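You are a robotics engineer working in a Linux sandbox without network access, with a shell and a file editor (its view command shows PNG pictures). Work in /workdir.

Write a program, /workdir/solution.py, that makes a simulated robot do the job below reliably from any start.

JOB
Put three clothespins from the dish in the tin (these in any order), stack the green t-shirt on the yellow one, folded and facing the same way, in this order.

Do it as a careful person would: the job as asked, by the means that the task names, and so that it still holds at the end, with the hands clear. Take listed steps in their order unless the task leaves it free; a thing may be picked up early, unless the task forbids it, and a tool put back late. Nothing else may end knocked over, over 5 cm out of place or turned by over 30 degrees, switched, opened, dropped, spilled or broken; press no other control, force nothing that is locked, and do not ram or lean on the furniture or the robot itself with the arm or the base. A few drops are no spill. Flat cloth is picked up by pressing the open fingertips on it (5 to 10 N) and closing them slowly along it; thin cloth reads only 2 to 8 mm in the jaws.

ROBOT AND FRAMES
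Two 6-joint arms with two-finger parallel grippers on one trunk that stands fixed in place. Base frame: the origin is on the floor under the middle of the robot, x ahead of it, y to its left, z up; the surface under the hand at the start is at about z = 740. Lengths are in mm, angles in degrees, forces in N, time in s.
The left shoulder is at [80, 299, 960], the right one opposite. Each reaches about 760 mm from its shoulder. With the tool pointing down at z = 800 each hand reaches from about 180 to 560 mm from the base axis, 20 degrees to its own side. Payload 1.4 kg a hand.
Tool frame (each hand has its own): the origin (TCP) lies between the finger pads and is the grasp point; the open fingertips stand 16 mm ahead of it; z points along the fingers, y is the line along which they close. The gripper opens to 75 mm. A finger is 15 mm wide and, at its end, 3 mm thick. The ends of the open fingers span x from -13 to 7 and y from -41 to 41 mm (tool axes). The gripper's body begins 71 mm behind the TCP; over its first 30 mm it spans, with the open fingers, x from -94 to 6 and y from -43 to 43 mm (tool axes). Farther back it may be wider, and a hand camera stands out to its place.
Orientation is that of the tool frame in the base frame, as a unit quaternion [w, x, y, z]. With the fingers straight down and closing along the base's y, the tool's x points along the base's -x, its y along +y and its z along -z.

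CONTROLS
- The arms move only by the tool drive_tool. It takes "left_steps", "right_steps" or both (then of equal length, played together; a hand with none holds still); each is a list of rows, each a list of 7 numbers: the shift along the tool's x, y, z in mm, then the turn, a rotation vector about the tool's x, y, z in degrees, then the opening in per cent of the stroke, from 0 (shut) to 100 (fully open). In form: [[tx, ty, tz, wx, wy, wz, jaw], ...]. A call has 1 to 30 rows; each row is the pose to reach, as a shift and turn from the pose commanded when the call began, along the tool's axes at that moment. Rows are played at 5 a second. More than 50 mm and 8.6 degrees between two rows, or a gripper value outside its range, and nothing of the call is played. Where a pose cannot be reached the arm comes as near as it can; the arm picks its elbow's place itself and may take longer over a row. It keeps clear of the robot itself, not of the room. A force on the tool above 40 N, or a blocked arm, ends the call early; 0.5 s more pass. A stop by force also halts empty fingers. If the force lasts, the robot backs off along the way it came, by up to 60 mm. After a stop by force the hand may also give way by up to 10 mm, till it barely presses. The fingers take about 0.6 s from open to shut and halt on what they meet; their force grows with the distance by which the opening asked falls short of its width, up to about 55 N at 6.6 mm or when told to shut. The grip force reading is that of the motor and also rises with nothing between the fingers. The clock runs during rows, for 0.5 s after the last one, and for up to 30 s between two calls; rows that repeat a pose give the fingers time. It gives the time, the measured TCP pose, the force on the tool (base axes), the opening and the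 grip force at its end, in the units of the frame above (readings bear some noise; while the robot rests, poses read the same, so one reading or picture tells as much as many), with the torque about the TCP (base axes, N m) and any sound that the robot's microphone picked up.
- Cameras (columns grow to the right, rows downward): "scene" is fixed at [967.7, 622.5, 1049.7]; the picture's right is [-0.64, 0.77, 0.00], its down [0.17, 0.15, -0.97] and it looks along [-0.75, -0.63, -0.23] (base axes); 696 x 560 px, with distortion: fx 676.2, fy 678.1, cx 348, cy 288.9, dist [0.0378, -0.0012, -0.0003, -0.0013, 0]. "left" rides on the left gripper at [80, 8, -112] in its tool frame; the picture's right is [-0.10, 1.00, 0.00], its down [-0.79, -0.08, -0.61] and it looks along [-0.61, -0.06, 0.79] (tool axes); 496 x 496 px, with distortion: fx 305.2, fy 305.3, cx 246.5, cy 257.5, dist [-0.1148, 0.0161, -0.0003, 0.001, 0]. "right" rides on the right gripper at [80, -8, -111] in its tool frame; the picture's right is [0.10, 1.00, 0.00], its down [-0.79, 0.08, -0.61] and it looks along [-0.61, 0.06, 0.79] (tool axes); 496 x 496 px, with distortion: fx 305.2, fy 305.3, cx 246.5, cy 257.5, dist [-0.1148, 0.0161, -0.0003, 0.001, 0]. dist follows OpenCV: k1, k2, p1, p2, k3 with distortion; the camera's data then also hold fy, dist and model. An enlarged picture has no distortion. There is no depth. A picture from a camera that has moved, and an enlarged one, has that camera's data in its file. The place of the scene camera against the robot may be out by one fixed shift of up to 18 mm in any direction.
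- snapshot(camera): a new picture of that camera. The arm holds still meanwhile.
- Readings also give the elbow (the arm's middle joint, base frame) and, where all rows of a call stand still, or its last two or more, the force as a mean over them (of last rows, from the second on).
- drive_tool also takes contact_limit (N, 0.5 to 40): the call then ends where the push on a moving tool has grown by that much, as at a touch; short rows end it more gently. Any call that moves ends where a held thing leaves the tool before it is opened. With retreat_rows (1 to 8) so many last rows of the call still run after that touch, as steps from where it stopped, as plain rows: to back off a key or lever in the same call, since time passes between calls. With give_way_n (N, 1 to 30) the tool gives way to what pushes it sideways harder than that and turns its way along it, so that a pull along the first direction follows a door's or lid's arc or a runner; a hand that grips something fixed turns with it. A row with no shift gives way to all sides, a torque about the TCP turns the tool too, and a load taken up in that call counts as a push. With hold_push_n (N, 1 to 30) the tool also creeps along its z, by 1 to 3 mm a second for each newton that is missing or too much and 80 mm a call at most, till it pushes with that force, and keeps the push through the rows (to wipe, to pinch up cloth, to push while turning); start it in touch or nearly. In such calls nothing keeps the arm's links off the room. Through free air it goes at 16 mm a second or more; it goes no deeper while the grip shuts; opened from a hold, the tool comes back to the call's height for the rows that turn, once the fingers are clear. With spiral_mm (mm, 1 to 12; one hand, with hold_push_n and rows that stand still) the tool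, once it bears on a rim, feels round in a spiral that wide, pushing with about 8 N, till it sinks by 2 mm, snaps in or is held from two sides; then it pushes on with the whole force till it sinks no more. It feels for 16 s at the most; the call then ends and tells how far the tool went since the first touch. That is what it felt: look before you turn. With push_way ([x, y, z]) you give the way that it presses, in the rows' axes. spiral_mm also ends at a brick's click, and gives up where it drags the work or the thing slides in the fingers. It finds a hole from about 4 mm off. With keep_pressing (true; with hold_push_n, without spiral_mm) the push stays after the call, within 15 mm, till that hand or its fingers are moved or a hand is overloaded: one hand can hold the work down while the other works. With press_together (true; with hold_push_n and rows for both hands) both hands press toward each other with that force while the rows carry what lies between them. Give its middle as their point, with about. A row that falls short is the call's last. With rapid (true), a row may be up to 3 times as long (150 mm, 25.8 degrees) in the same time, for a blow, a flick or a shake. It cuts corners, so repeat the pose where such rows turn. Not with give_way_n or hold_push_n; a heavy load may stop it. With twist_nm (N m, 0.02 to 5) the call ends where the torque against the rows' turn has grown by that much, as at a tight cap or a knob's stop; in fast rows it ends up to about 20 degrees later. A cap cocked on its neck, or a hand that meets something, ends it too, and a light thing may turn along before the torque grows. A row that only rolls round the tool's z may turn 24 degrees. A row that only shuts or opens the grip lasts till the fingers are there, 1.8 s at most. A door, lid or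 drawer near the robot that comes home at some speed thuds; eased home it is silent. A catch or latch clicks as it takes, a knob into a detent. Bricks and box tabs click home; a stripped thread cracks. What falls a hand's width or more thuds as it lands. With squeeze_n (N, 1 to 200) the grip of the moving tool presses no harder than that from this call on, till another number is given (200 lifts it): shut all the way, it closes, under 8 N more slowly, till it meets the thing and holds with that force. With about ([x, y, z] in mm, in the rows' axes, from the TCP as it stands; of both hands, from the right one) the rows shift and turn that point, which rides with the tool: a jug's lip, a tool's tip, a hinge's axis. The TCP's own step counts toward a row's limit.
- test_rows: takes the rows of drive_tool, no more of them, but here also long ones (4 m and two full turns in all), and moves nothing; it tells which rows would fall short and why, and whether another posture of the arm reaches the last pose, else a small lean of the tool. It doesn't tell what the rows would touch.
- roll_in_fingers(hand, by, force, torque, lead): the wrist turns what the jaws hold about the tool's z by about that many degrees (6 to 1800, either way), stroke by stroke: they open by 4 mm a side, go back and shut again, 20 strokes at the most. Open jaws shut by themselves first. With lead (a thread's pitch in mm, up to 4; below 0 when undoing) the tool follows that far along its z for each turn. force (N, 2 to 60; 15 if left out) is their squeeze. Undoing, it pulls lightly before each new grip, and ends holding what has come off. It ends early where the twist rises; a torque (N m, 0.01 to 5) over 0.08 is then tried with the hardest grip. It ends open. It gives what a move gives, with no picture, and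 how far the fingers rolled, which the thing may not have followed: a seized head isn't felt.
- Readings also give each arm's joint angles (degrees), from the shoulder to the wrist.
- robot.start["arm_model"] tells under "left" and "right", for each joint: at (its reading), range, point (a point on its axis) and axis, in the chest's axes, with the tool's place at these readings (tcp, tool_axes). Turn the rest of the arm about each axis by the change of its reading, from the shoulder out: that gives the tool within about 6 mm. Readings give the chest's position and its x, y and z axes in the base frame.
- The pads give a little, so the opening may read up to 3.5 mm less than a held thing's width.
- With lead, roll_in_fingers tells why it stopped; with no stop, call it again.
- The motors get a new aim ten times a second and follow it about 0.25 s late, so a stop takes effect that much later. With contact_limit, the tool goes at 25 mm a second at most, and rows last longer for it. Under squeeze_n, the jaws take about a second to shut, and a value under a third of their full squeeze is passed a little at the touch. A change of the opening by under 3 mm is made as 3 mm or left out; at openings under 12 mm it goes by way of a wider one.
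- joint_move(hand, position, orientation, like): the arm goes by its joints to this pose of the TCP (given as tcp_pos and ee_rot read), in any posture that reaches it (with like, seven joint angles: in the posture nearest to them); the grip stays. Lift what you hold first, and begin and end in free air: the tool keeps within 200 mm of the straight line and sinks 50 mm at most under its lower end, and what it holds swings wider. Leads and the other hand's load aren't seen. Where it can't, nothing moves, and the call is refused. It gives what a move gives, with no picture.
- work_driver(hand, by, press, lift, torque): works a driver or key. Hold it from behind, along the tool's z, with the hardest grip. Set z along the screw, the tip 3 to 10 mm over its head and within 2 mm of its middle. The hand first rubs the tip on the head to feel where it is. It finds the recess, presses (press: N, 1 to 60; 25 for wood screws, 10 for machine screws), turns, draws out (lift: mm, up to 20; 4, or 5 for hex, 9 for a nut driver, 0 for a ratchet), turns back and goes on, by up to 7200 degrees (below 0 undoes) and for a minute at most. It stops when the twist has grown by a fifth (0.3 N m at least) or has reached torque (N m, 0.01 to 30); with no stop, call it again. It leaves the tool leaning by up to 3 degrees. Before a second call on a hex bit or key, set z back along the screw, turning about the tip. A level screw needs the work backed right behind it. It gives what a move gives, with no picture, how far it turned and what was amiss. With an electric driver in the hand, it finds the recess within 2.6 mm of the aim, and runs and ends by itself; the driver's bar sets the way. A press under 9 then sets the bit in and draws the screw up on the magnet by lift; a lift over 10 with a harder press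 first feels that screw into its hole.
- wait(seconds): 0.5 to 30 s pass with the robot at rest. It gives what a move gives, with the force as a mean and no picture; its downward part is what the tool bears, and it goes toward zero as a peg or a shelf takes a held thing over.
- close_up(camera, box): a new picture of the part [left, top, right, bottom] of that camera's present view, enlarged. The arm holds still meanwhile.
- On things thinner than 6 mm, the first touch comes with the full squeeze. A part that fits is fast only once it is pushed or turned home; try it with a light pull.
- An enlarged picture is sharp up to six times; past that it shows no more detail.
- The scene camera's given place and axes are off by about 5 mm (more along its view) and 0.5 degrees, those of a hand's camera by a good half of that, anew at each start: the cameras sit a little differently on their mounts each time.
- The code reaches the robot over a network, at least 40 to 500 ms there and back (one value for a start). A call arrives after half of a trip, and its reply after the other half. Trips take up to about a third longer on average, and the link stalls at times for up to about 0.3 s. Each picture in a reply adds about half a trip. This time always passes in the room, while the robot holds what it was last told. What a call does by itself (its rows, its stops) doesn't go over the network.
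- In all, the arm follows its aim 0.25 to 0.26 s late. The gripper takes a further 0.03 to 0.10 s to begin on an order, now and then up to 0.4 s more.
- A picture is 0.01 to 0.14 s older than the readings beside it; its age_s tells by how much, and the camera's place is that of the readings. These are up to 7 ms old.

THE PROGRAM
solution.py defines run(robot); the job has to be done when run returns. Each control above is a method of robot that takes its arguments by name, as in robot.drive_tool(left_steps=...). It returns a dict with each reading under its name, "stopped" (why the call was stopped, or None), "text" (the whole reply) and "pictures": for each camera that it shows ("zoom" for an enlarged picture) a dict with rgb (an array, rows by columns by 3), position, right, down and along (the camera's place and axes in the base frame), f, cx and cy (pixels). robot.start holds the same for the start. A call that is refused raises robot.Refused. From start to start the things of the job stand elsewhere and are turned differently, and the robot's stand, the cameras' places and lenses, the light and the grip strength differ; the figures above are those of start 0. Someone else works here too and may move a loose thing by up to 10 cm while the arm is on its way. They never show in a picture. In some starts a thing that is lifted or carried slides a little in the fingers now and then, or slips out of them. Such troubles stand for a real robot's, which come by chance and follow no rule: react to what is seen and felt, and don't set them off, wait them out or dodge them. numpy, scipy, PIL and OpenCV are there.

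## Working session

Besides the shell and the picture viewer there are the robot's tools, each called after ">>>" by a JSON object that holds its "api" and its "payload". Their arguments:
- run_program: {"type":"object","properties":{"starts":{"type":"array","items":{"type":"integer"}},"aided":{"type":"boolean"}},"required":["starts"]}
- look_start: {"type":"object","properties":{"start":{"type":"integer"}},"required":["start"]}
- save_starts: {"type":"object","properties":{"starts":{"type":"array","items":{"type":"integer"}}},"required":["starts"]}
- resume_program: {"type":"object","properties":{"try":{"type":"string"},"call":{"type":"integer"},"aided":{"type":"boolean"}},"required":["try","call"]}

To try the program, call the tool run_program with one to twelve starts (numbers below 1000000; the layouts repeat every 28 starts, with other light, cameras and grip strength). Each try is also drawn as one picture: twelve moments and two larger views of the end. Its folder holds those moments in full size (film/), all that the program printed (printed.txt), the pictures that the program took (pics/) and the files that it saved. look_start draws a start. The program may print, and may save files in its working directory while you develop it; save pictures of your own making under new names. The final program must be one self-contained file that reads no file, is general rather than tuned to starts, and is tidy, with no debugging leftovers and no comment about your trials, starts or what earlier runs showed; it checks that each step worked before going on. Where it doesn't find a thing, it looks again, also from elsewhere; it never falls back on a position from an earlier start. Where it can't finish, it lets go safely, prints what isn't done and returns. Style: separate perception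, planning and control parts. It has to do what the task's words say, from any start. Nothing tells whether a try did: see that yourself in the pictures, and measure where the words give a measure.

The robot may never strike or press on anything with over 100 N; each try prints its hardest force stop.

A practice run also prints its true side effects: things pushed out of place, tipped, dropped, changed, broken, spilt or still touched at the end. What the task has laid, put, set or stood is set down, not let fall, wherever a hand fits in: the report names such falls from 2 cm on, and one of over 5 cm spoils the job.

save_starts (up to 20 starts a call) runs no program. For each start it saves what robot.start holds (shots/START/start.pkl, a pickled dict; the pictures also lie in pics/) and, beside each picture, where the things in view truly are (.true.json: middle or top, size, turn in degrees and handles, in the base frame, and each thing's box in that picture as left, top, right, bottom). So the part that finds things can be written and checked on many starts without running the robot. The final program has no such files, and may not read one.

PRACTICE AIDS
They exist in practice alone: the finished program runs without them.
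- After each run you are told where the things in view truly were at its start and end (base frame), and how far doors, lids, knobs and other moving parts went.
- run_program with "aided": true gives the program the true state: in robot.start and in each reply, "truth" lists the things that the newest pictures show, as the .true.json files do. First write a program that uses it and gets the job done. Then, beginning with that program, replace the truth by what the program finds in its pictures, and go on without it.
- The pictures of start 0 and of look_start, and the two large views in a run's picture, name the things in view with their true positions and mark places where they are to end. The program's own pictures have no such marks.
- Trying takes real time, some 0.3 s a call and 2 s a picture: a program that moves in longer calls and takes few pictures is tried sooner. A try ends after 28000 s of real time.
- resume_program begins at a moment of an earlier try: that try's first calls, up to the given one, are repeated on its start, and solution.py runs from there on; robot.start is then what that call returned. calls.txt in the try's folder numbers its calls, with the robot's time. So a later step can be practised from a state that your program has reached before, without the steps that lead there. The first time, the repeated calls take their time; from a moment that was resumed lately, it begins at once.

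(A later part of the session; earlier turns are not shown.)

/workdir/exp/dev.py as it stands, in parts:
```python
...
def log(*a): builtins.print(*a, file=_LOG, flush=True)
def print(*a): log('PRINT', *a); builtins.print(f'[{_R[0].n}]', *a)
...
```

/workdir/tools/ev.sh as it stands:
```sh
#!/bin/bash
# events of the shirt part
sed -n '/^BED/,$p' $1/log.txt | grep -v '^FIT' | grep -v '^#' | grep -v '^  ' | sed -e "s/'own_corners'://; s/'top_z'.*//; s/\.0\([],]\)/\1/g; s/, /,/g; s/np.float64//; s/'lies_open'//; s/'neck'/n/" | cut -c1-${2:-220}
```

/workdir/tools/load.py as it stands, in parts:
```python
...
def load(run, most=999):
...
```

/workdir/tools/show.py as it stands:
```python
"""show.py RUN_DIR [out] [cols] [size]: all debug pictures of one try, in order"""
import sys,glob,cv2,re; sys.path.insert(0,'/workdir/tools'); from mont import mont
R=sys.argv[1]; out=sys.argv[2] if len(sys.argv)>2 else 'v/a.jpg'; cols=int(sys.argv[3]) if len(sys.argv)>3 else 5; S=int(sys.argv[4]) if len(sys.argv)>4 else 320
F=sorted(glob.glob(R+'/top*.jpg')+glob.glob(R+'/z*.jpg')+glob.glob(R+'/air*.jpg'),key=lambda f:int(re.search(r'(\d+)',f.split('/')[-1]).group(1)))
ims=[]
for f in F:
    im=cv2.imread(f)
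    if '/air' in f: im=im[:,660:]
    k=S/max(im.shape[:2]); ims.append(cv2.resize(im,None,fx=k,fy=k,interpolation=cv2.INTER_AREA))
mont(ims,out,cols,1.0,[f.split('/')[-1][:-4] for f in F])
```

View /workdir/v/a.jpg

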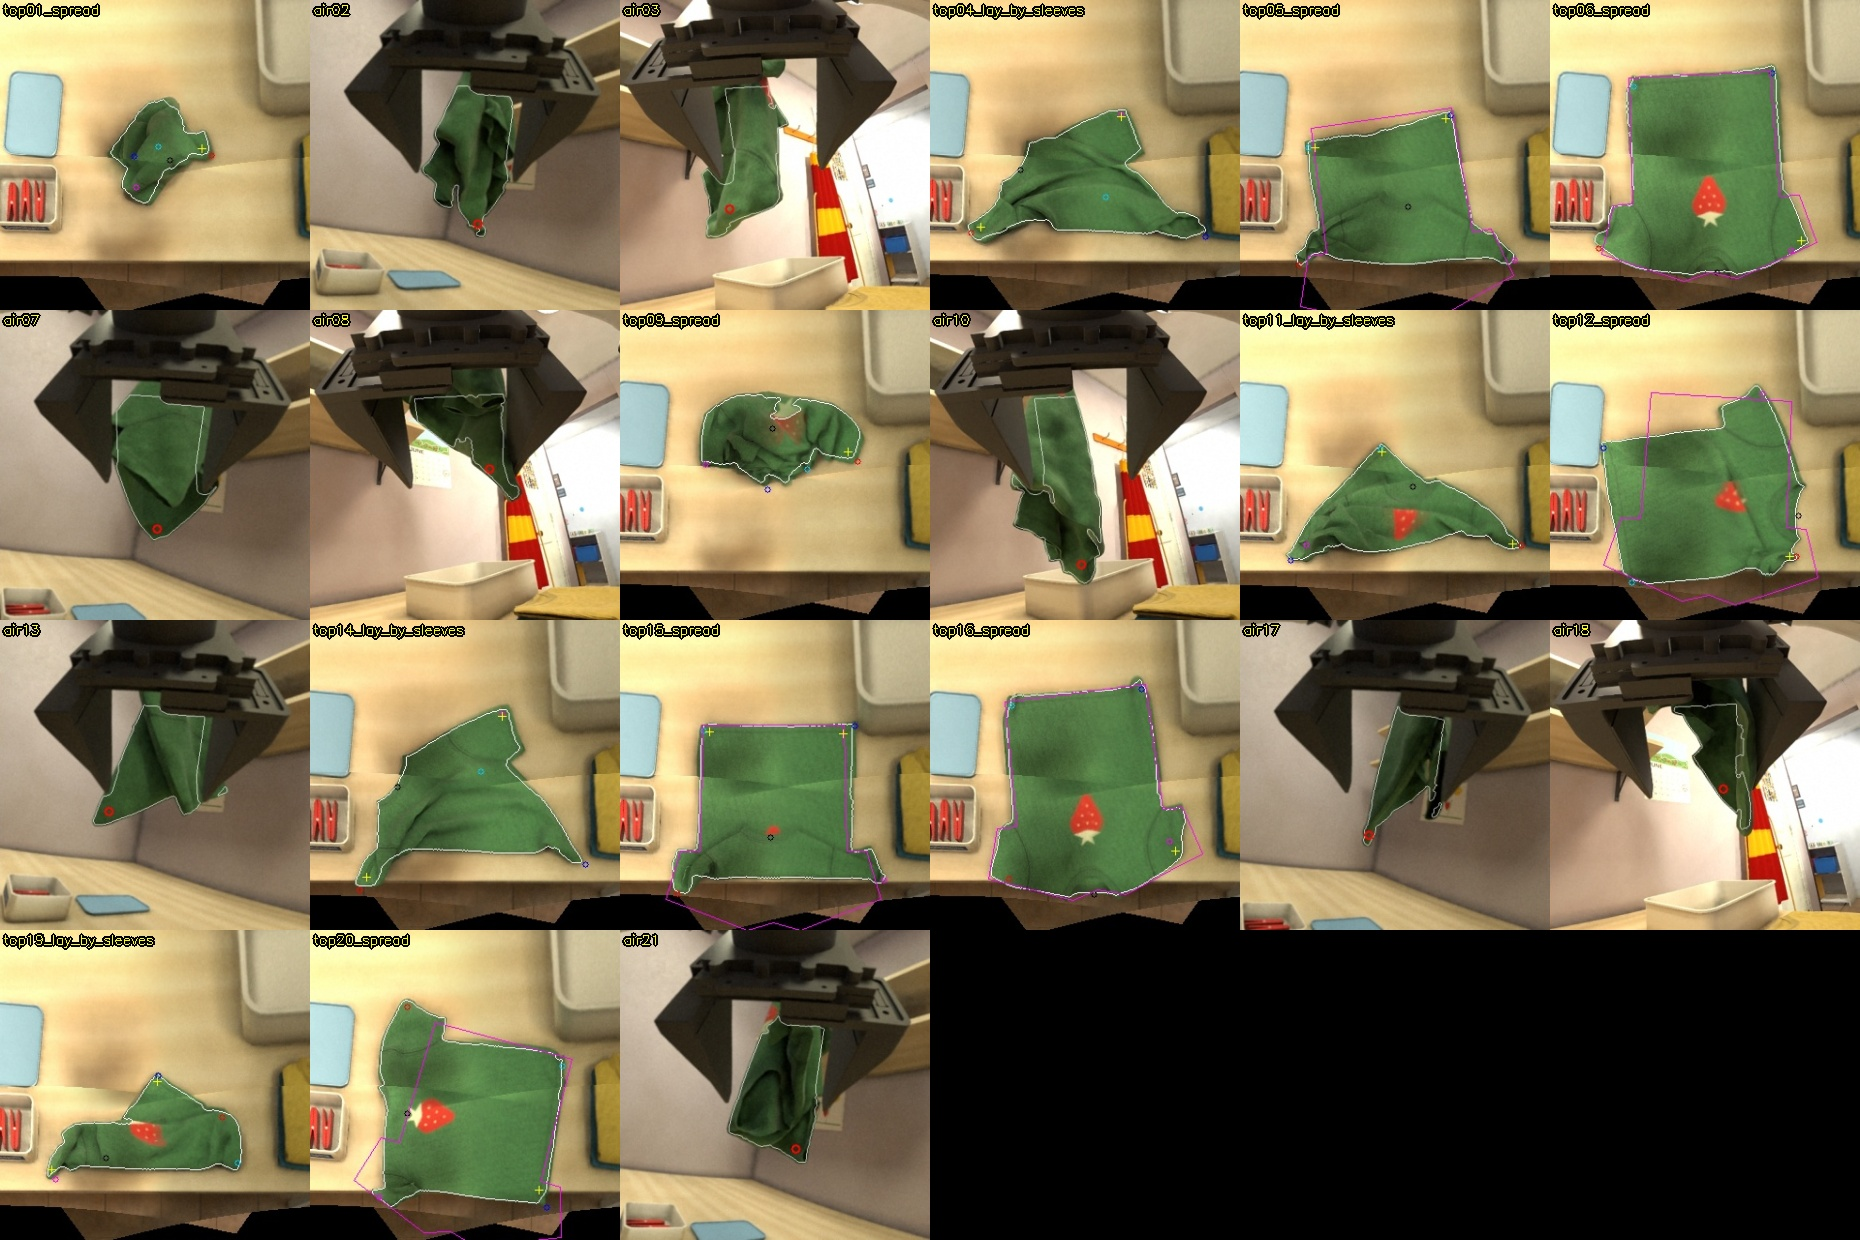

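View /workdir/v/b.jpg

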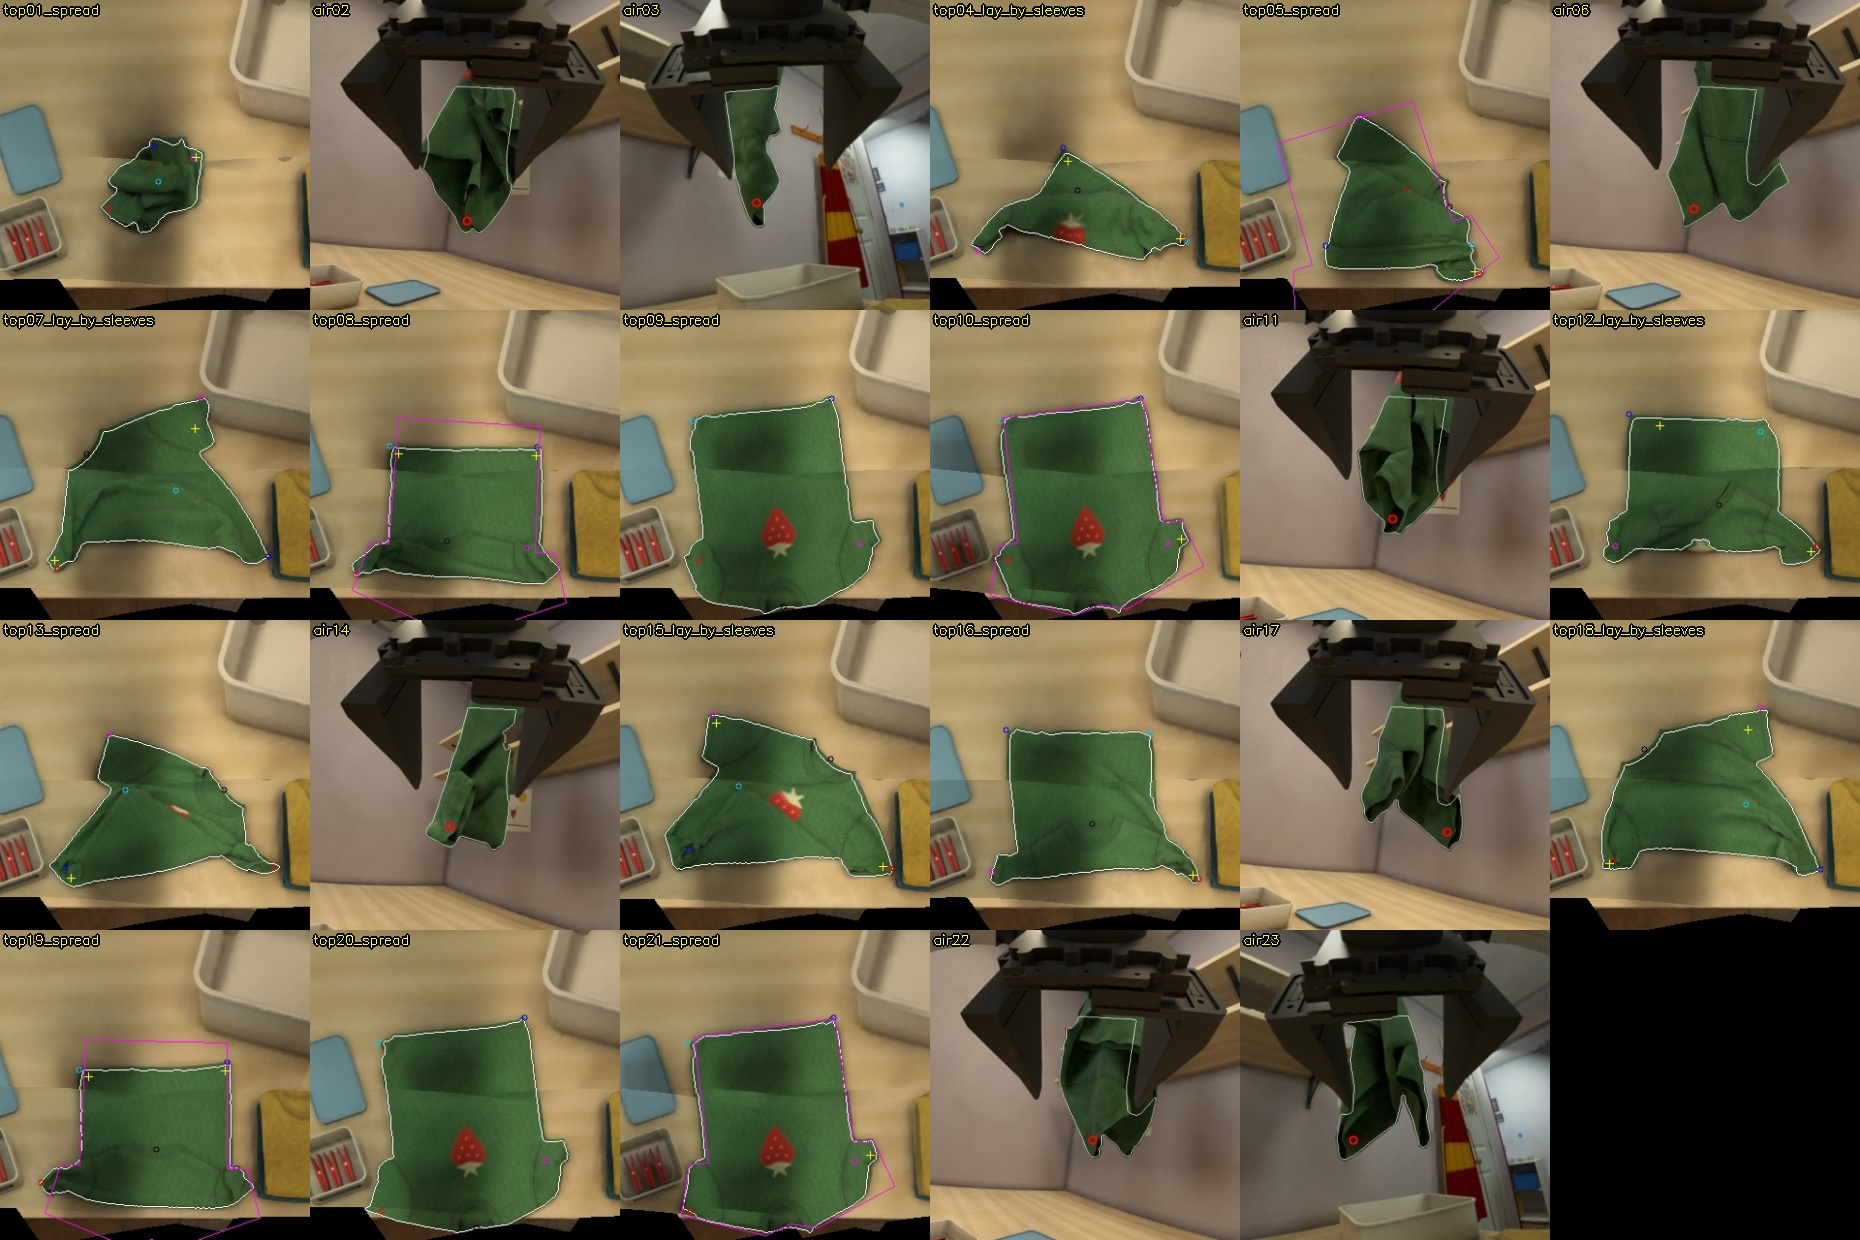

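```bash
cd /workdir; python3 tools/show.py runs/020_start15 v/a.jpg 6 310; python3 tools/show.py runs/020_start23 v/b.jpg 6 310; tools/ev.sh runs/020_start15 170 | grep -v '^LOW'; echo; tools/ev.sh runs/020_start23 170| grep -v '^LOW'; tail -22 runs/020_start15/log.txt | cut -c1-200
```

```text
BED Flat(collar=array([ 238.5,-130.5]),yaw=6)
LOOK 1 spread call 65 area 24736 middle [ 490.1 -131.5] emblem 0 { [[566,-125,741],[494,-134,741],[438,-31,741],[542,-206,741]],n: [403,-107,745],: 0.21,
FLAT (Flat(collar=array([ 398.6,-138. ]),yaw=(42.47145147854235)),97804.0)
PINCH right [444. -42.] 0
CORNER [ 459.8 -154.3  957. ] holder [ 449.8 -119.2 1377.5] { [[469,-159,926],[479,-102,1075],[449,-115,1387],[423,-55,945]],n: [482,-145,1162],: 0.09,
LENGTH 422
TAUT 413 { [[495,159,1262],[469,8,1230],[472,-272,1280],[481,114,1263]],n: [471,-100,1197],: 0.23,
CORNER [ 427.9  -70.2 1020.4] holder [ 448.1   20.6 1416.5] { [[475,30,1427],[443,-30,1281],[361,-83,998],[453,-6,1406]],n: [460,-28,1198],: 0.1,
LENGTH 407
TAUT 446 { [[494,176,1265],[483,-10,1227],[463,-306,1251],[482,131,1265]],n: [498,-104,1232],: 0.27,
LOOK 4 lay_by_sleeves call 109 area 36364 middle [ 347.2 -153.5] emblem 820 { [[326,79,747],[375,-91,741],[297,-356,757],[327,38,750]],n: [411,-198,742],: 0.29,
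PINCH right [ 317.3 -364.7] 5
PINCH left [ 402.5 -147.9] 21
TAUT 280 { [[454,33,924],[481,-10,1203],[457,-286,1235],[491,13,1057]],n: [475,-67,1276],: 0.13,
LOOK 5 spread call 122 area 55468 middle [374.9 -40.6] emblem 0 { [[568,77,742],[293,51,765],[273,-268,749],[413,92,764]],n: [318,-32,750],: 0.42,
FLAT (Flat(collar=array([145.9,-71.1]),yaw=(-1.5708350866644143)),33144.0)
PINCH right [ 277.5 -257. ] 3
CORNER [ 478.  -152.2  929. ] holder [ 449.3 -119.1 1375.1] { [[488,-154,898],[510,-112,1061],[441,-123,1391],[443,-51,931]],n: [368,-97,1167],: 0.11,
LENGTH 448
TAUT 510 { [[492,203,1256],[494,-46,1098],[463,-333,1280],[462,28,983]],n: [451,-208,1085],: 0.16,
LOOK 7 lay_by_sleeves call 152 area 68524 middle [ 464.6 -157.9] emblem 0 { [[308,75,744],[537,-117,748],[316,-368,753],[617,-37,741]],n: [528,-285,742],: 0.53,
PINCH right [ 337.5 -371.9] 29
PINCH left [598. -52.] 39
TAUT 458 { [[483,-43,942],[462,-335,991],[465,-383,1237],[491,66,1241]],n: [495,-162,1166],: 0.17,
LOOK 8 spread call 171 area 88944 middle [ 419.  -150.3] emblem 0 { [[580,9,743],[553,-302,742],[273,-355,744],[283,70,744]],n: [394,-152,746],: 0.66,
FLAT (Flat(collar=array([ 161.5,-156.9]),yaw=(0.026030260806588466)),2892.0)
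PINCH left [564.9 -19.2] 27
PINCH right [ 542.9 -288.8] 15
PRINT Trying again: a pinch caught no cloth.
LOOK 9 spread call 183 area 89100 middle [ 429.  -140.8] emblem 0 { [[582,12,743],[562,-295,742],[292,-351,742],[298,77,744]],n: [404,-143,746],: 0.65,
FLAT (Flat(collar=array([ 176.3,-148.2]),yaw=(0.2838341404126522)),6788.0)
PINCH left [566.9 -15.2] 27
PINCH right [ 550.1 -280. ] 18
TAUT 311 { [[367,35,1179],[360,-273,1186],[363,-262,841],[339,55,841]],n: [351,-104,787],: 0.12,
LOOK 10 spread call 200 area 128420 middle [450.5 -94. ] emblem 0 { [[648,65,742],[668,-233,743],[322,-304,753],[288,68,741]],n: [256,-102,720],: 0.9,
FLAT (Flat(collar=array([235.8,-98.4]),yaw=(2.2470458941604057)),2340.0)
PINCH left [630.7  42. ] 107
PINCH right [ 652.9 -218.8] 27
TAUT 250 { [[384,-16,1171],[365,-245,1189],[336,-272,858],[344,53,864]],n: [319,-83,806],: 0.18,
LOOK 11 spread call 214 area 122412 middle [ 448.8 -104.3] emblem 0 { [[663,25,742],[673,-221,742],[370,-311,741],[349,63,741]],n: [257,-107,724],: 0.86,
FLAT (Flat(collar=array([ 243.1,-111.1]),yaw=(-0.5339373395422577)),5540.0)
PINCH right [ 660.9 -204.8] 30
CORNER [456.6 -64.  986.6] holder [ 447.7 -118.  1416.7] { [[470,-54,1180],[452,-106,1438],[484,-173,1089],[482,-58,954]],n: [441,-144,1008],: 0.12,
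LENGTH 434
TAUT 472 { [[524,-129,1095],[483,-299,1281],[476,-170,997],[508,182,1242]],n: [472,62,1104],: 0.24,
LOOK 13 lay_by_sleeves call 242 area 73820 middle [ 428.2 -153.6] emblem 0 { [[536,-214,750],[296,-386,751],[590,-254,747],[347,88,741]],n: [484,-15,742],: 0.56,
PINCH left [329.3  54.7] 0
PINCH right [ 576.9 -250.8] 12
TAUT 402 { [[477,42,987],[462,-250,934],[472,-353,1262],[494,42,1226]],n: [515,-107,1253],: 0.2,
LOOK 14 spread call 259 area 84948 middle [ 401.  -133.4] emblem 0 { [[524,41,751],[566,-258,742],[284,-359,750],[318,56,741]],n: [336,-112,746],: 0.63,
FLAT (Flat(collar=array([ 132.8,-146.1]),yaw=(4.811022675349041)),1948.0)
PINCH right [293.2  42.9] 0
PRINT Trying again: a move was stopped: right hand out of reach,approached as far as the arm can.
PRINT Not done: a move was stopped: left hand out of reach,approached as far as the arm can.

BED Flat(collar=array([195.,129.]),yaw=2)
LOOK 1 spread call 65 area 22924 middle [444.5 140.1] emblem 0 { [[447,187,741],[467,137,742],[450,27,741],[382,182,741]],n: [439,113,797],: 0.18,
FLAT (Flat(collar=array([318.5,195.5]),yaw=(27.67144135082483)),99256.0)
PINCH left [448.1  43.5] 0
CORNER [465.4 167.6 929. ] holder [ 449.9  120.2 1364.7] { [[469,167,905],[512,69,1063],[476,122,1364],[438,97,936]],n: [416,165,1174],: 0.1,
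LENGTH 439
TAUT 407 { [[497,-145,1252],[493,77,1067],[491,245,1253],[455,-124,1271]],n: [442,134,1214],: 0.26,
CORNER [393.5  42.7 976.6] holder [ 450.2  -22.  1415.8] { [[484,-24,1414],[498,22,1138],[390,48,951],[434,-14,1410]],n: [385,-13,1178],: 0.09,
LENGTH 448
TAUT 491 { [[498,-188,1256],[483,48,1076],[461,328,1254],[457,-163,1274]],n: [434,90,1213],: 0.26,
LOOK 4 lay_by_sleeves call 108 area 58576 middle [349.4  76.8] emblem 308 { [[319,-166,742],[495,78,744],[339,351,750],[316,-130,767]],n: [280,122,744],: 0.43,
PINCH left [331.2 336.9] 0
PINCH right [472.  78.] 21
TAUT 354 { [[503,-139,964],[487,-72,1250],[490,276,1247],[490,120,816]],n: [458,253,1024],: 0.13,
LOOK 5 spread call 123 area 124904 middle [422.4 120.9] emblem 0 { [[530,-121,744],[301,-27,749],[305,295,762],[672,178,741]],n: [452,317,742],: 0.89,
FLAT (Flat(collar=array([251.2,148.1]),yaw=(-9.340267845915175)),31312.0)
PINCH left [295.2 -58.9] 0
CORNER [472.1 145.8 998.5] holder [ 447.6  121.1 1416.6] { [[491,68,1212],[424,118,1388],[455,73,1056],[502,150,976]],n: [450,80,1001],: 0.12,
LENGTH 420
TAUT 413 { [[539,161,1079],[449,297,1261],[451,-42,1270],[481,-144,1263]],n: [450,-129,1273],: 0.3,
CORNER [397.2  48.3 999.9] holder [ 450.   -20.  1417.9] { [[542,-33,1092],[411,54,976],[429,52,1206],[464,-24,1419]],n: [427,-16,1413],: 0.11,
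LENGTH 427
TAUT 469 { [[509,161,1116],[473,320,1261],[533,18,1122],[480,-173,1264]],n: [450,-155,1274],: 0.34,
LOOK 8 lay_by_sleeves call 166 area 57280 middle [360.9  54.6] emblem 0 { [[465,159,742],[345,302,742],[501,21,745],[344,-178,749]],n: [353,-129,747],: 0.42,
PINCH left [339.2 288.9] 0
PINCH right [474.1  34.6] 15
TAUT 340 { [[477,317,1017],[486,261,1241],[492,-72,1251],[472,97,815]],n: [464,-63,1002],: 0.11,
LOOK 9 spread call 180 area 111436 middle [421.9 125.6] emblem 2840 { [[429,350,746],[295,291,747],[308,-34,759],[682,126,743]],n: [490,-44,745],: 0.79,
FLAT (Flat(collar=array([252.7,162. ]),yaw=(-15.252356682937279)),26064.0)
PINCH left [293.2 -52.9] 0
CORNER [436.1  81.8 967.9] holder [ 450.2  120.  1415. ] { [[442,78,941],[488,73,1075],[455,109,1404],[502,113,983]],n: [496,184,1230],: 0.1,
LENGTH 449
TAUT 444 { [[465,-171,1268],[526,49,1093],[484,298,1257],[485,0,989]],n: [486,232,1109],: 0.22,
LOOK 11 lay_by_sleeves call 206 area 88056 middle [405.1 141. ] emblem 0 { [[305,-128,753],[514,86,756],[293,354,750],[596,32,746]],n: [493,271,742],: 0.64,
PINCH left [301.5 357. ] 81
PINCH right [574.9  37.2] 33
PRINT Trying again: a move was stopped: stopped in row 3 (left hand): the force on the tool passed its limit at 44 N (the readings are from after the stop); the commanded
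LOOK 12 spread call 216 area 88316 middle [405.6 142.1] emblem 0 { [[307,-128,754],[514,87,755],[295,356,746],[598,35,746]],n: [495,270,742],: 0.64,
FLAT (Flat(collar=array([238.9,157.6]),yaw=(1.7907991227123496)),44224.0)
PINCH right [ 306.8 -113.5] 0
CORNER [409.4  12.9 950.7] holder [ 456.2  -16.4 1418. ] { [[462,-18,1419],[528,17,1166],[402,10,929],[489,-30,1079]],n: [431,62,986],: 0.11,
LENGTH 470
TAUT 532 { [[478,-199,1267],[529,35,1124],[471,358,1246],[507,-38,979]],n: [501,208,1060],: 0.2,
LOOK 14 lay_by_sleeves call 245 area 100100 middle [424.1 113.6] emblem 0 { [[313,-159,754],[488,60,759],[297,359,741],[626,-10,747]],n: [531,234,742],: 0.72,
PINCH left [294. 342.] 8
PINCH right [606.9  -6.8] 33
TAUT 460 { [[473,-60,926],[494,243,940],[491,327,1239],[491,-123,1244]],n: [511,105,1169],: 0.14,
LOOK 15 spread call 264 area 98608 middle [401.2  91.6] emblem 0 { [[563,-87,742],[584,222,751],[295,336,742],[290,-127,754]],n: [370,107,746],: 0.71,
FLAT (Flat(collar=array([179.3,123.7]),yaw=(-8.171849089566333)),22900.0)
PINCH left [559.  212.5] 9
PINCH right [537.7 -65.7] 36
TAUT 293 { [[329,-9,1174],[327,281,1194],[297,308,855],[327,-25,858]],n: [303,140,787],: 0.16,
LOOK 16 spread call 280 area 130908 middle [408.2 144.4] emblem 3112 { [[638,0,742],[623,292,752],[267,344,745],[360,-28,741]],n: [211,133,735],: 0.91,
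FLAT (Flat(collar=array([202.3,134.6]),yaw=(1.2859041137857048)),2608.0)
PINCH left [301.5 -27. ] 0
CORNER [473.4 167.8 981.1] holder [ 456.3  125.1 1414.1] { [[482,75,1105],[474,172,957],[433,52,1016],[513,151,1405]],n: [513,63,1260],: 0.13,
LENGTH 435
TAUT 397 { [[478,234,970],[365,-24,1009],[413,-90,1266],[510,214,1251]],n: [504,120,1247],: 0.21,
CORNER [320.9 -18.  991.7] holder [ 456.6  -15.  1415.5] { [[349,-10,945],[416,-1,1099],[394,2,1387],[316,30,971]],n: [405,24,1186],: 0.09,
LENGTH 445
TAUT 527 { [[494,372,1222],[444,107,1095],[418,-146,1272],[489,332,1255]],n: [467,79,1214],: 0.22,
LOOK 19 lay_by_sleeves call 324 area 41940 middle [383.3 163.3] emblem 1560 { [[311,372,748],[441,117,742],[375,-94,746],[373,347,744]],n: [399,116,748],: 0.31,
PINCH right [383.5 -87. ] 0
PINCH left [431.  205.5] 0
TAUT 306 { [[469,297,956],[481,30,987],[476,-53,1234],[548,266,1104]],n: [488,157,1149],: 0.13,
LOOK 20 spread call 337 area 71156 middle [354.7 222.1] emblem 1340 { [[458,404,749],[501,108,743],[306,-20,745],[380,350,748]],n: [320,219,746],: 0.51,
FLAT (Flat(collar=array([121.6,189.3]),yaw=(10.859135920985622)),25540.0)
PINCH right [306. -10.] 0
Traceback (most recent call last):
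RuntimeError: time cap

#247 t=406.1 real=1525 lay_by_sleeves/stretch r1 L [ 468.   13. 1248.] w5.3 F7 R [ 469. -313. 1248.] w3.2 F1 
#248 t=407.0 real=1530 lay_by_sleeves/stretch r1 L [ 468.   24. 1248.] w5.2 F8 R [ 470. -324. 1249.] w3.2 F5 
#249 t=407.9 real=1536 lay_by_sleeves/stretch r1 L [ 468.   35. 1247.] w5.2 F4 R [ 469. -334. 1249.] w3.2 F6 
#250 t=408.7 real=1543 lay_by_sleeves/stretch r1 L [ 468.   46. 1248.] w5.3 F4 R [ 470. -345. 1250.] w3.2 F3 
#251 t=409.6 real=1550 lay_by_sleeves/stretch r1 L [ 465.   53. 1248.] w5.2 F8 R [ 471. -352. 1249.] w3.2 F5 
TAUT 402 {'own_corners': [[477.0, 42.0, 987.0], [462.0, -250.0, 934.0], [472.0, -353.0, 1262.0], [494.0, 42.0, 1226.0]], 'neck': [515.0, -107.0, 1253.0], 'lies_open': 0.2, 'top_z': 1284.0}
#252 t=415.2 real=1589 lay_by_sleeves/lay_toward r25 L [285.  42. 772.] w4.6 F4 R [ 284. -349.  773.] w3.2 F3 
#253 t=417.5 real=1600 lay_toward/let_go r8 L [279.  46. 942.] w35.6 F3 R [ 278. -353.  941.] w36.2 F1 
#254 t=419.8 real=1602 spread/look_at_shirt r8 L [ 290.  -15. 1061.] w74.5 F3 R [ 290. -286. 1061.] w75.0 F2 
#257 t=421.8 real=1605 spread/look_at_shirt r5 L [ 479.  -14. 1052.] w74.5 F5 R [ 480. -285. 1052.] w75.0 F4 
LOOK 14 spread call 259 area 84948 middle [ 401.  -133.4] emblem 0 {'own_corners': [[524.0, 41.0, 751.0], [566.0, -258.0, 742.0], [284.0, -359.0, 750.0], [318.0, 56.0, 741.0]], 'neck': [336.0, -112.0,
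FLAT (Flat(collar=array([ 132.8, -146.1]), yaw=np.float64(4.811022675349041)), 1948.0)
PINCH right [293.2  42.9] 0
#260 t=425.2 real=1610 pinch/make_room r7 L [ 301.  249. 1001.] w74.5 F3 
#261 t=427.6 real=1613 hang_up/pinch r12 R [297.  36. 911.] w40.1 F1 
PRINT Trying again: a move was stopped: right hand out of reach, approached as far as the arm can.
#262 t=428.7 real=1613 do/put_down r2 L [ 301.  249. 1003.] w39.5 F2 
PRINT Not done: a move was stopped: left hand out of reach, approached as far as the arm can.
#263 t=429.7 real=1614 run/put_down r2 L [ 300.  249. 1008.] w39.5 F3 
#264 t=430.7 real=1615 run/put_down r2 R [296.  38. 956.] w40.1 F7 
#265 t=432.1 real=1616 run/make_room r1 L [ 299.  248. 1000.] w74.5 F1 
#266 t=435.3 real=1620 run/make_room r13 R [ 303. -552.  999.] w75.0 F6 
```

View /workdir/v/a.jpg

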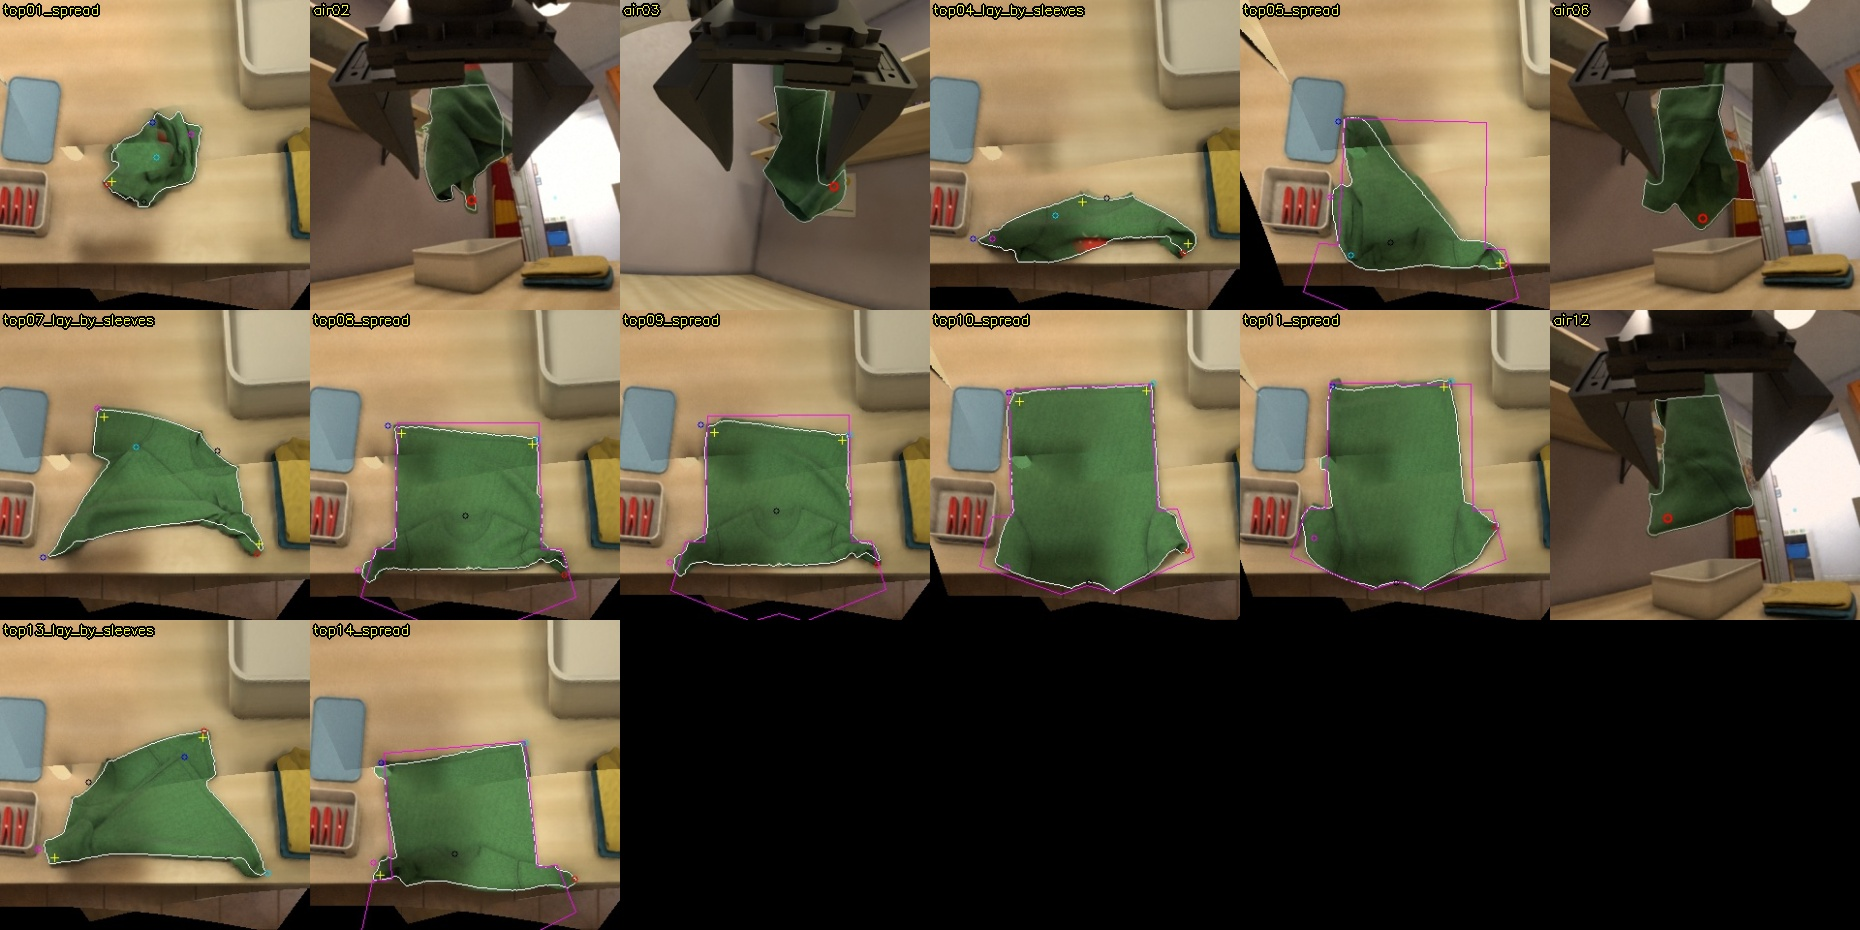

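View /workdir/v/b.jpg

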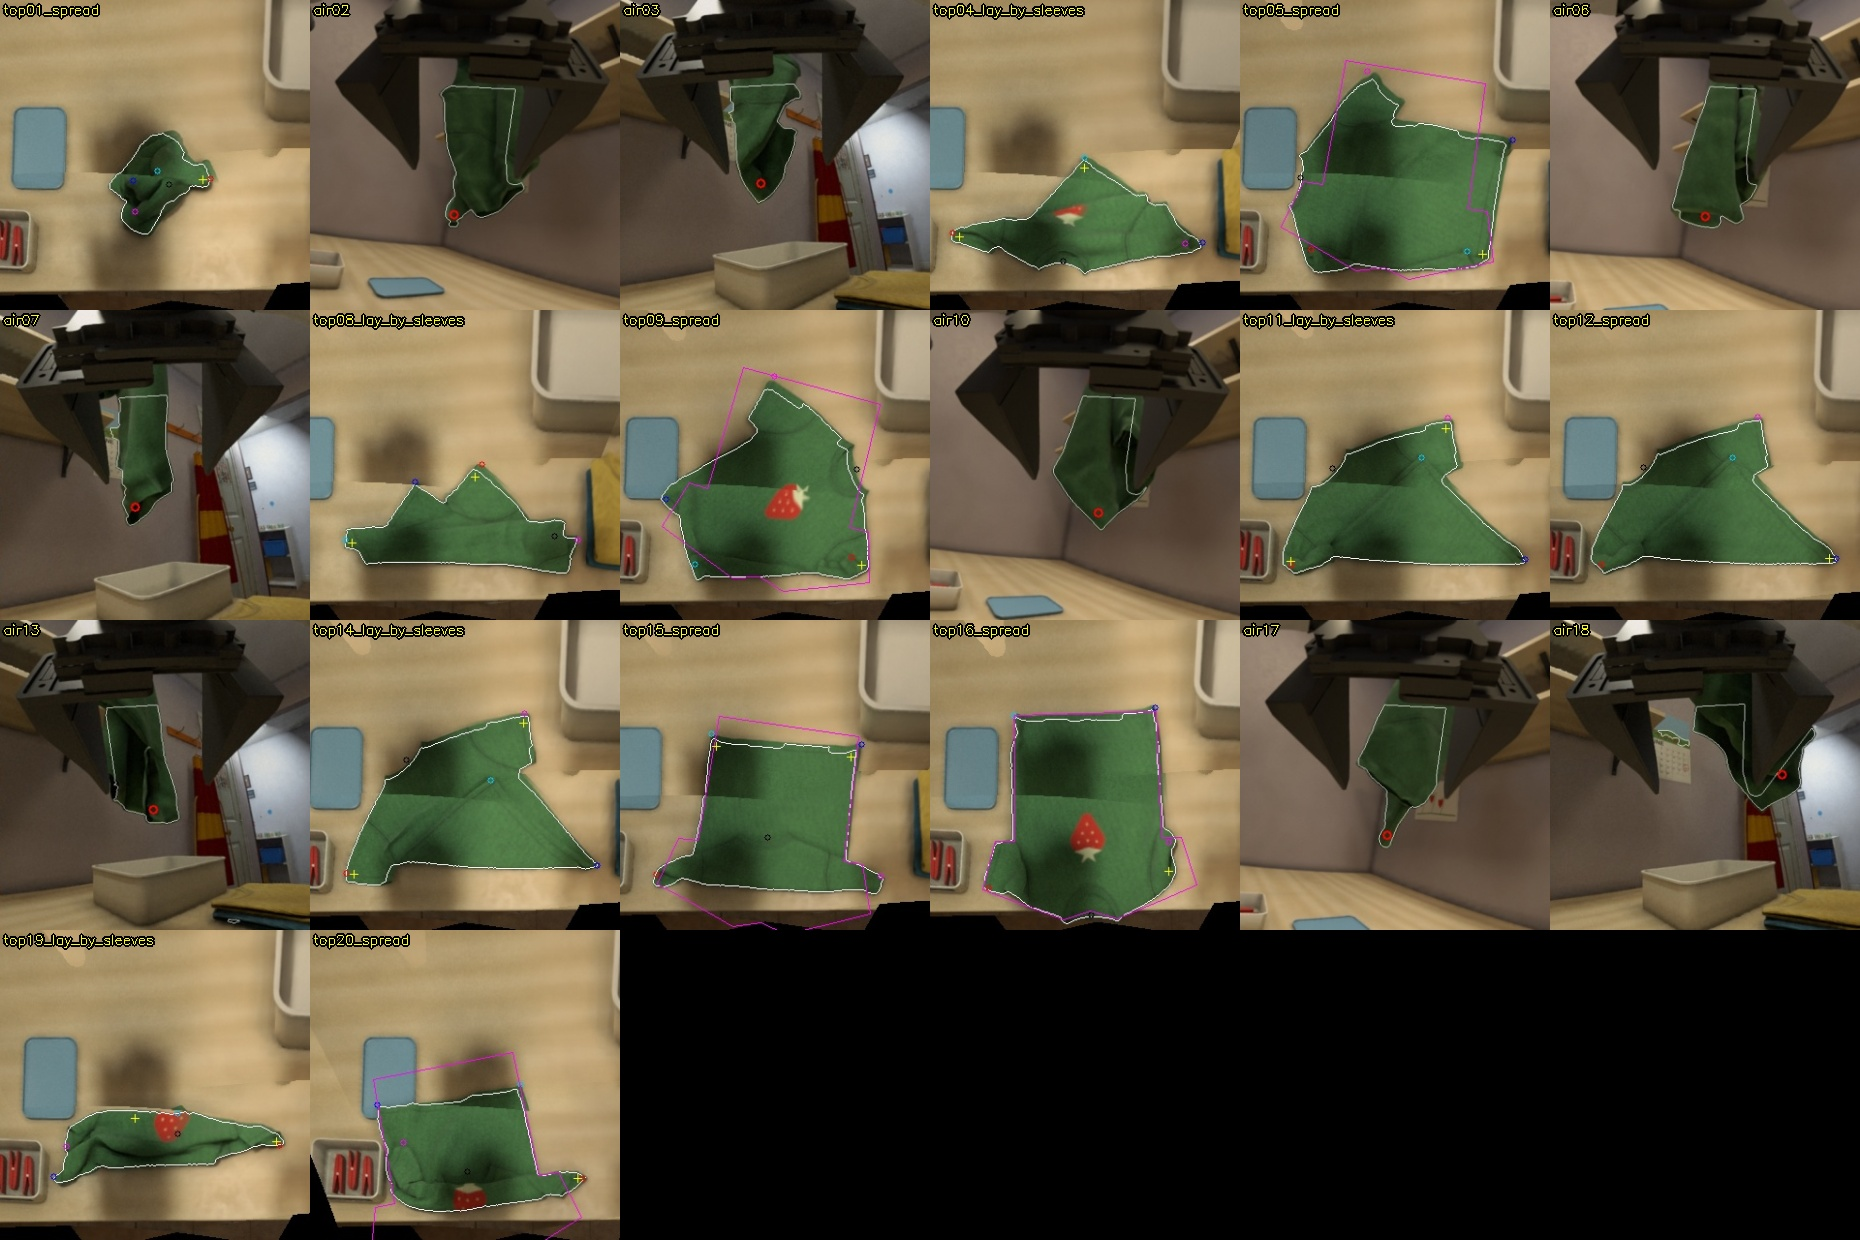

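```bash
cd /workdir; python3 - <<'E'
import pickle,numpy as np
np.set_printoptions(precision=1,suppress=True,linewidth=200)
C=pickle.load(open('runs/020_start15/log.pkl','rb'))
for k in (259,260,261):
    n,kw,rep,_=C[k]; print(k+1,n,{a:np.round(b[-1],1) for a,b in kw.items()}); print('   ',{a:b for a,b in rep.items() if a not in('truth','text') and 'force' not in a and 'torque' not in a})
E
sed -n '/^LOOK 11/,/^LOOK 12/p' runs/020_start23/log.txt | cut -c1-200 | head -12; grep -h '^CAL' runs/020_start23/log.txt | cut -c1-160; for s in 1 6 12 15 23; do grep -A1 -h '^CORNER' runs/020_start$s/log.txt >/dev/null; grep -h 'take_lowest/shut' runs/020_start$s/log.txt | awk '{printf "%s ", $(NF-1)}'; echo; done
```

```text
260 drive_tool {'left_steps': array([ 157.2,  247.8, -137.8,  -18.5,   30.9,   11.7,  100. ])}
    {'stopped': None, 'time_s': 425.2, 'left_tcp_pos': [300.9, 248.9, 1001.4], 'left_ee_rot': [0.002, 0.102, 0.995, 0.0], 'left_grip_width': 74.5, 'left_joint angles': [11.9, 3.9, 0.0, 95.7, 80.3, 90.0, 0.2], 'left_elbow': [97.0, 292.0, 1223.1], 'right_tcp_pos': [480.2, -285.1, 1051.8], 'right_ee_rot': [0.189, 0.001, 0.982, 0.007], 'right_grip_width': 75.0, 'right_joint angles': [1.7, 26.6, 0.0, 55.1, 76.5, 89.8, 1.9], 'right_elbow': [198.0, -295.8, 1195.7], "left joints allow a turn about the tool's z of": [120.0, -120.0], 'chest position': [0.1, 0.1, 960.0], 'chest axes': [[1.0, 0.0, 0.0], [0.0, 1.0, 0.0], [0.0, 0.0, 1.0]]}
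261 drive_tool {'right_steps': array([267.2, 326.7, 164.9,  -8.2,  23.2, -54.1,  53.3])}
    {'stopped': None, 'time_s': 427.6, 'left_tcp_pos': [300.7, 248.8, 1001.4], 'left_ee_rot': [0.001, 0.104, 0.995, 0.0], 'left_grip_width': 74.5, 'left_joint angles': [12.0, 4.0, 0.0, 95.7, 80.3, 90.0, 0.0], 'left_elbow': [97.0, 292.0, 1223.1], 'right_tcp_pos': [297.2, 36.2, 910.6], 'right_ee_rot': [-0.015, -0.447, 0.894, -0.015], 'right_grip_width': 40.1, 'right_joint angles': [54.9, 46.9, 0.0, 54.9, 80.5, 90.7, 1.8], 'right_elbow': [182.0, -126.0, 1140.2], 'right hand out of reach, approached as far as the arm can': 'row 9 (row 9: the arm would meet the other arm; short by 9.0 mm and 1.0 degrees)', "right joints allow a turn about the tool's z of": [120.0, 0.0], 'chest position': [0.1, 0.1, 960.0], 'chest axes': [[1.0, 0.0, 0.0], [0.0, 1.0, 0.0], [0.0, 0.0, 1.0]]}
262 drive_tool {'left_steps': array([-0. , -0. , -6. ,  0. ,  0. ,  0. , 53.3])}
    {'stopped': None, 'time_s': 428.7, 'left_tcp_pos': [301.0, 249.2, 1002.6], 'left_ee_rot': [0.001, 0.104, 0.995, 0.0], 'left_grip_width': 39.5, 'left_joint angles': [11.9, 4.0, 0.0, 95.3, 80.6, 90.0, 0.0], 'left_elbow': [97.0, 292.0, 1223.1], 'left hand out of reach, approached as far as the arm can': 'row 2 (row 2: the arm would meet the other arm; short by 4.0 mm and 0.0 degrees)', 'right_tcp_pos': [297.1, 36.2, 910.4], 'right_ee_rot': [-0.015, -0.447, 0.894, -0.015], 'right_grip_width': 40.1, 'right_joint angles': [54.9, 47.0, 0.0, 54.9, 80.5, 90.7, 1.8], 'right_elbow': [182.0, -126.0, 1140.2], "left joints allow a turn about the tool's z of": [10.0, -120.0], 'chest position': [0.1, 0.1, 960.0], 'chest axes': [[1.0, 0.0, 0.0], [0.0, 1.0, 0.0], [0.0, 0.0, 1.0]]}
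LOOK 11 lay_by_sleeves call 206 area 88056 middle [405.1 141. ] emblem 0 {'own_corners': [[305.0, -128.0, 753.0], [514.0, 86.0, 756.0], [293.0, 354.0, 750.0], [596.0, 32.0, 746.0]], 'neck': [493.0, 27
PINCH left [301.5 357. ] 81
PINCH right [574.9  37.2] 33
#207 t=382.4 real=1503 lay_by_sleeves/pinch r11 L [297. 348. 803.] w40.3 F3 R [568.  33. 804.] w40.3 F2 
#208 t=384.0 real=1510 lay_by_sleeves/pinch r3 L [306. 352. 763.] w40.3 F1 R [572.  35. 762.] w40.3 F4 stopped in row 3 (left hand): the force on the tool passed its limit at 44 N (the readings are fr
PRINT Trying again: a move was stopped: stopped in row 3 (left hand): the force on the tool passed its limit at 44 N (the readings are from after the stop); the commanded pose is now the measured one.
#209 t=385.9 real=1520 do/put_down r6 L [306. 354. 957.] w40.3 F4 
#210 t=387.9 real=1526 do/put_down r6 R [572.  34. 956.] w40.3 F7 
#211 t=390.5 real=1528 spread/look_at_shirt r9 L [ 291.  231. 1060.] w74.9 F2 R [ 293.  -39. 1063.] w74.9 F2 
#214 t=393.1 real=1532 spread/look_at_shirt r5 L [ 482.  230. 1047.] w74.9 F3 R [ 481.  -40. 1050.] w74.9 F8 
LOOK 12 spread call 216 area 88316 middle [405.6 142.1] emblem 0 {'own_corners': [[307.0, -128.0, 754.0], [514.0, 87.0, 755.0], [295.0, 356.0, 746.0], [598.0, 35.0, 746.0]], 'neck': [495.0, 270.0, 742
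CAL {'left': array([ 2.1,  3.8, -2.6, -2.1,  1.2,  1.1]), 'right': array([ 0.5,  0.9, -2.7, -1.3, -1.3, -2.9])} [ 219.9 1059.2    0.3] lane (np.float64(-189.0),
w2.4 
w3.0 w2.3 w31.8 w32.3 w6.2 w4.8 w31.4 w32.8 w2.6 
w4.7 w2.7 w2.7 w2.3 w2.3 w2.3 w2.3 w2.3 
w5.0 w2.9 w8.9 w3.0 
w5.0 w3.6 w4.6 w2.3 w3.3 w2.3 w27.7 w3.6 
```

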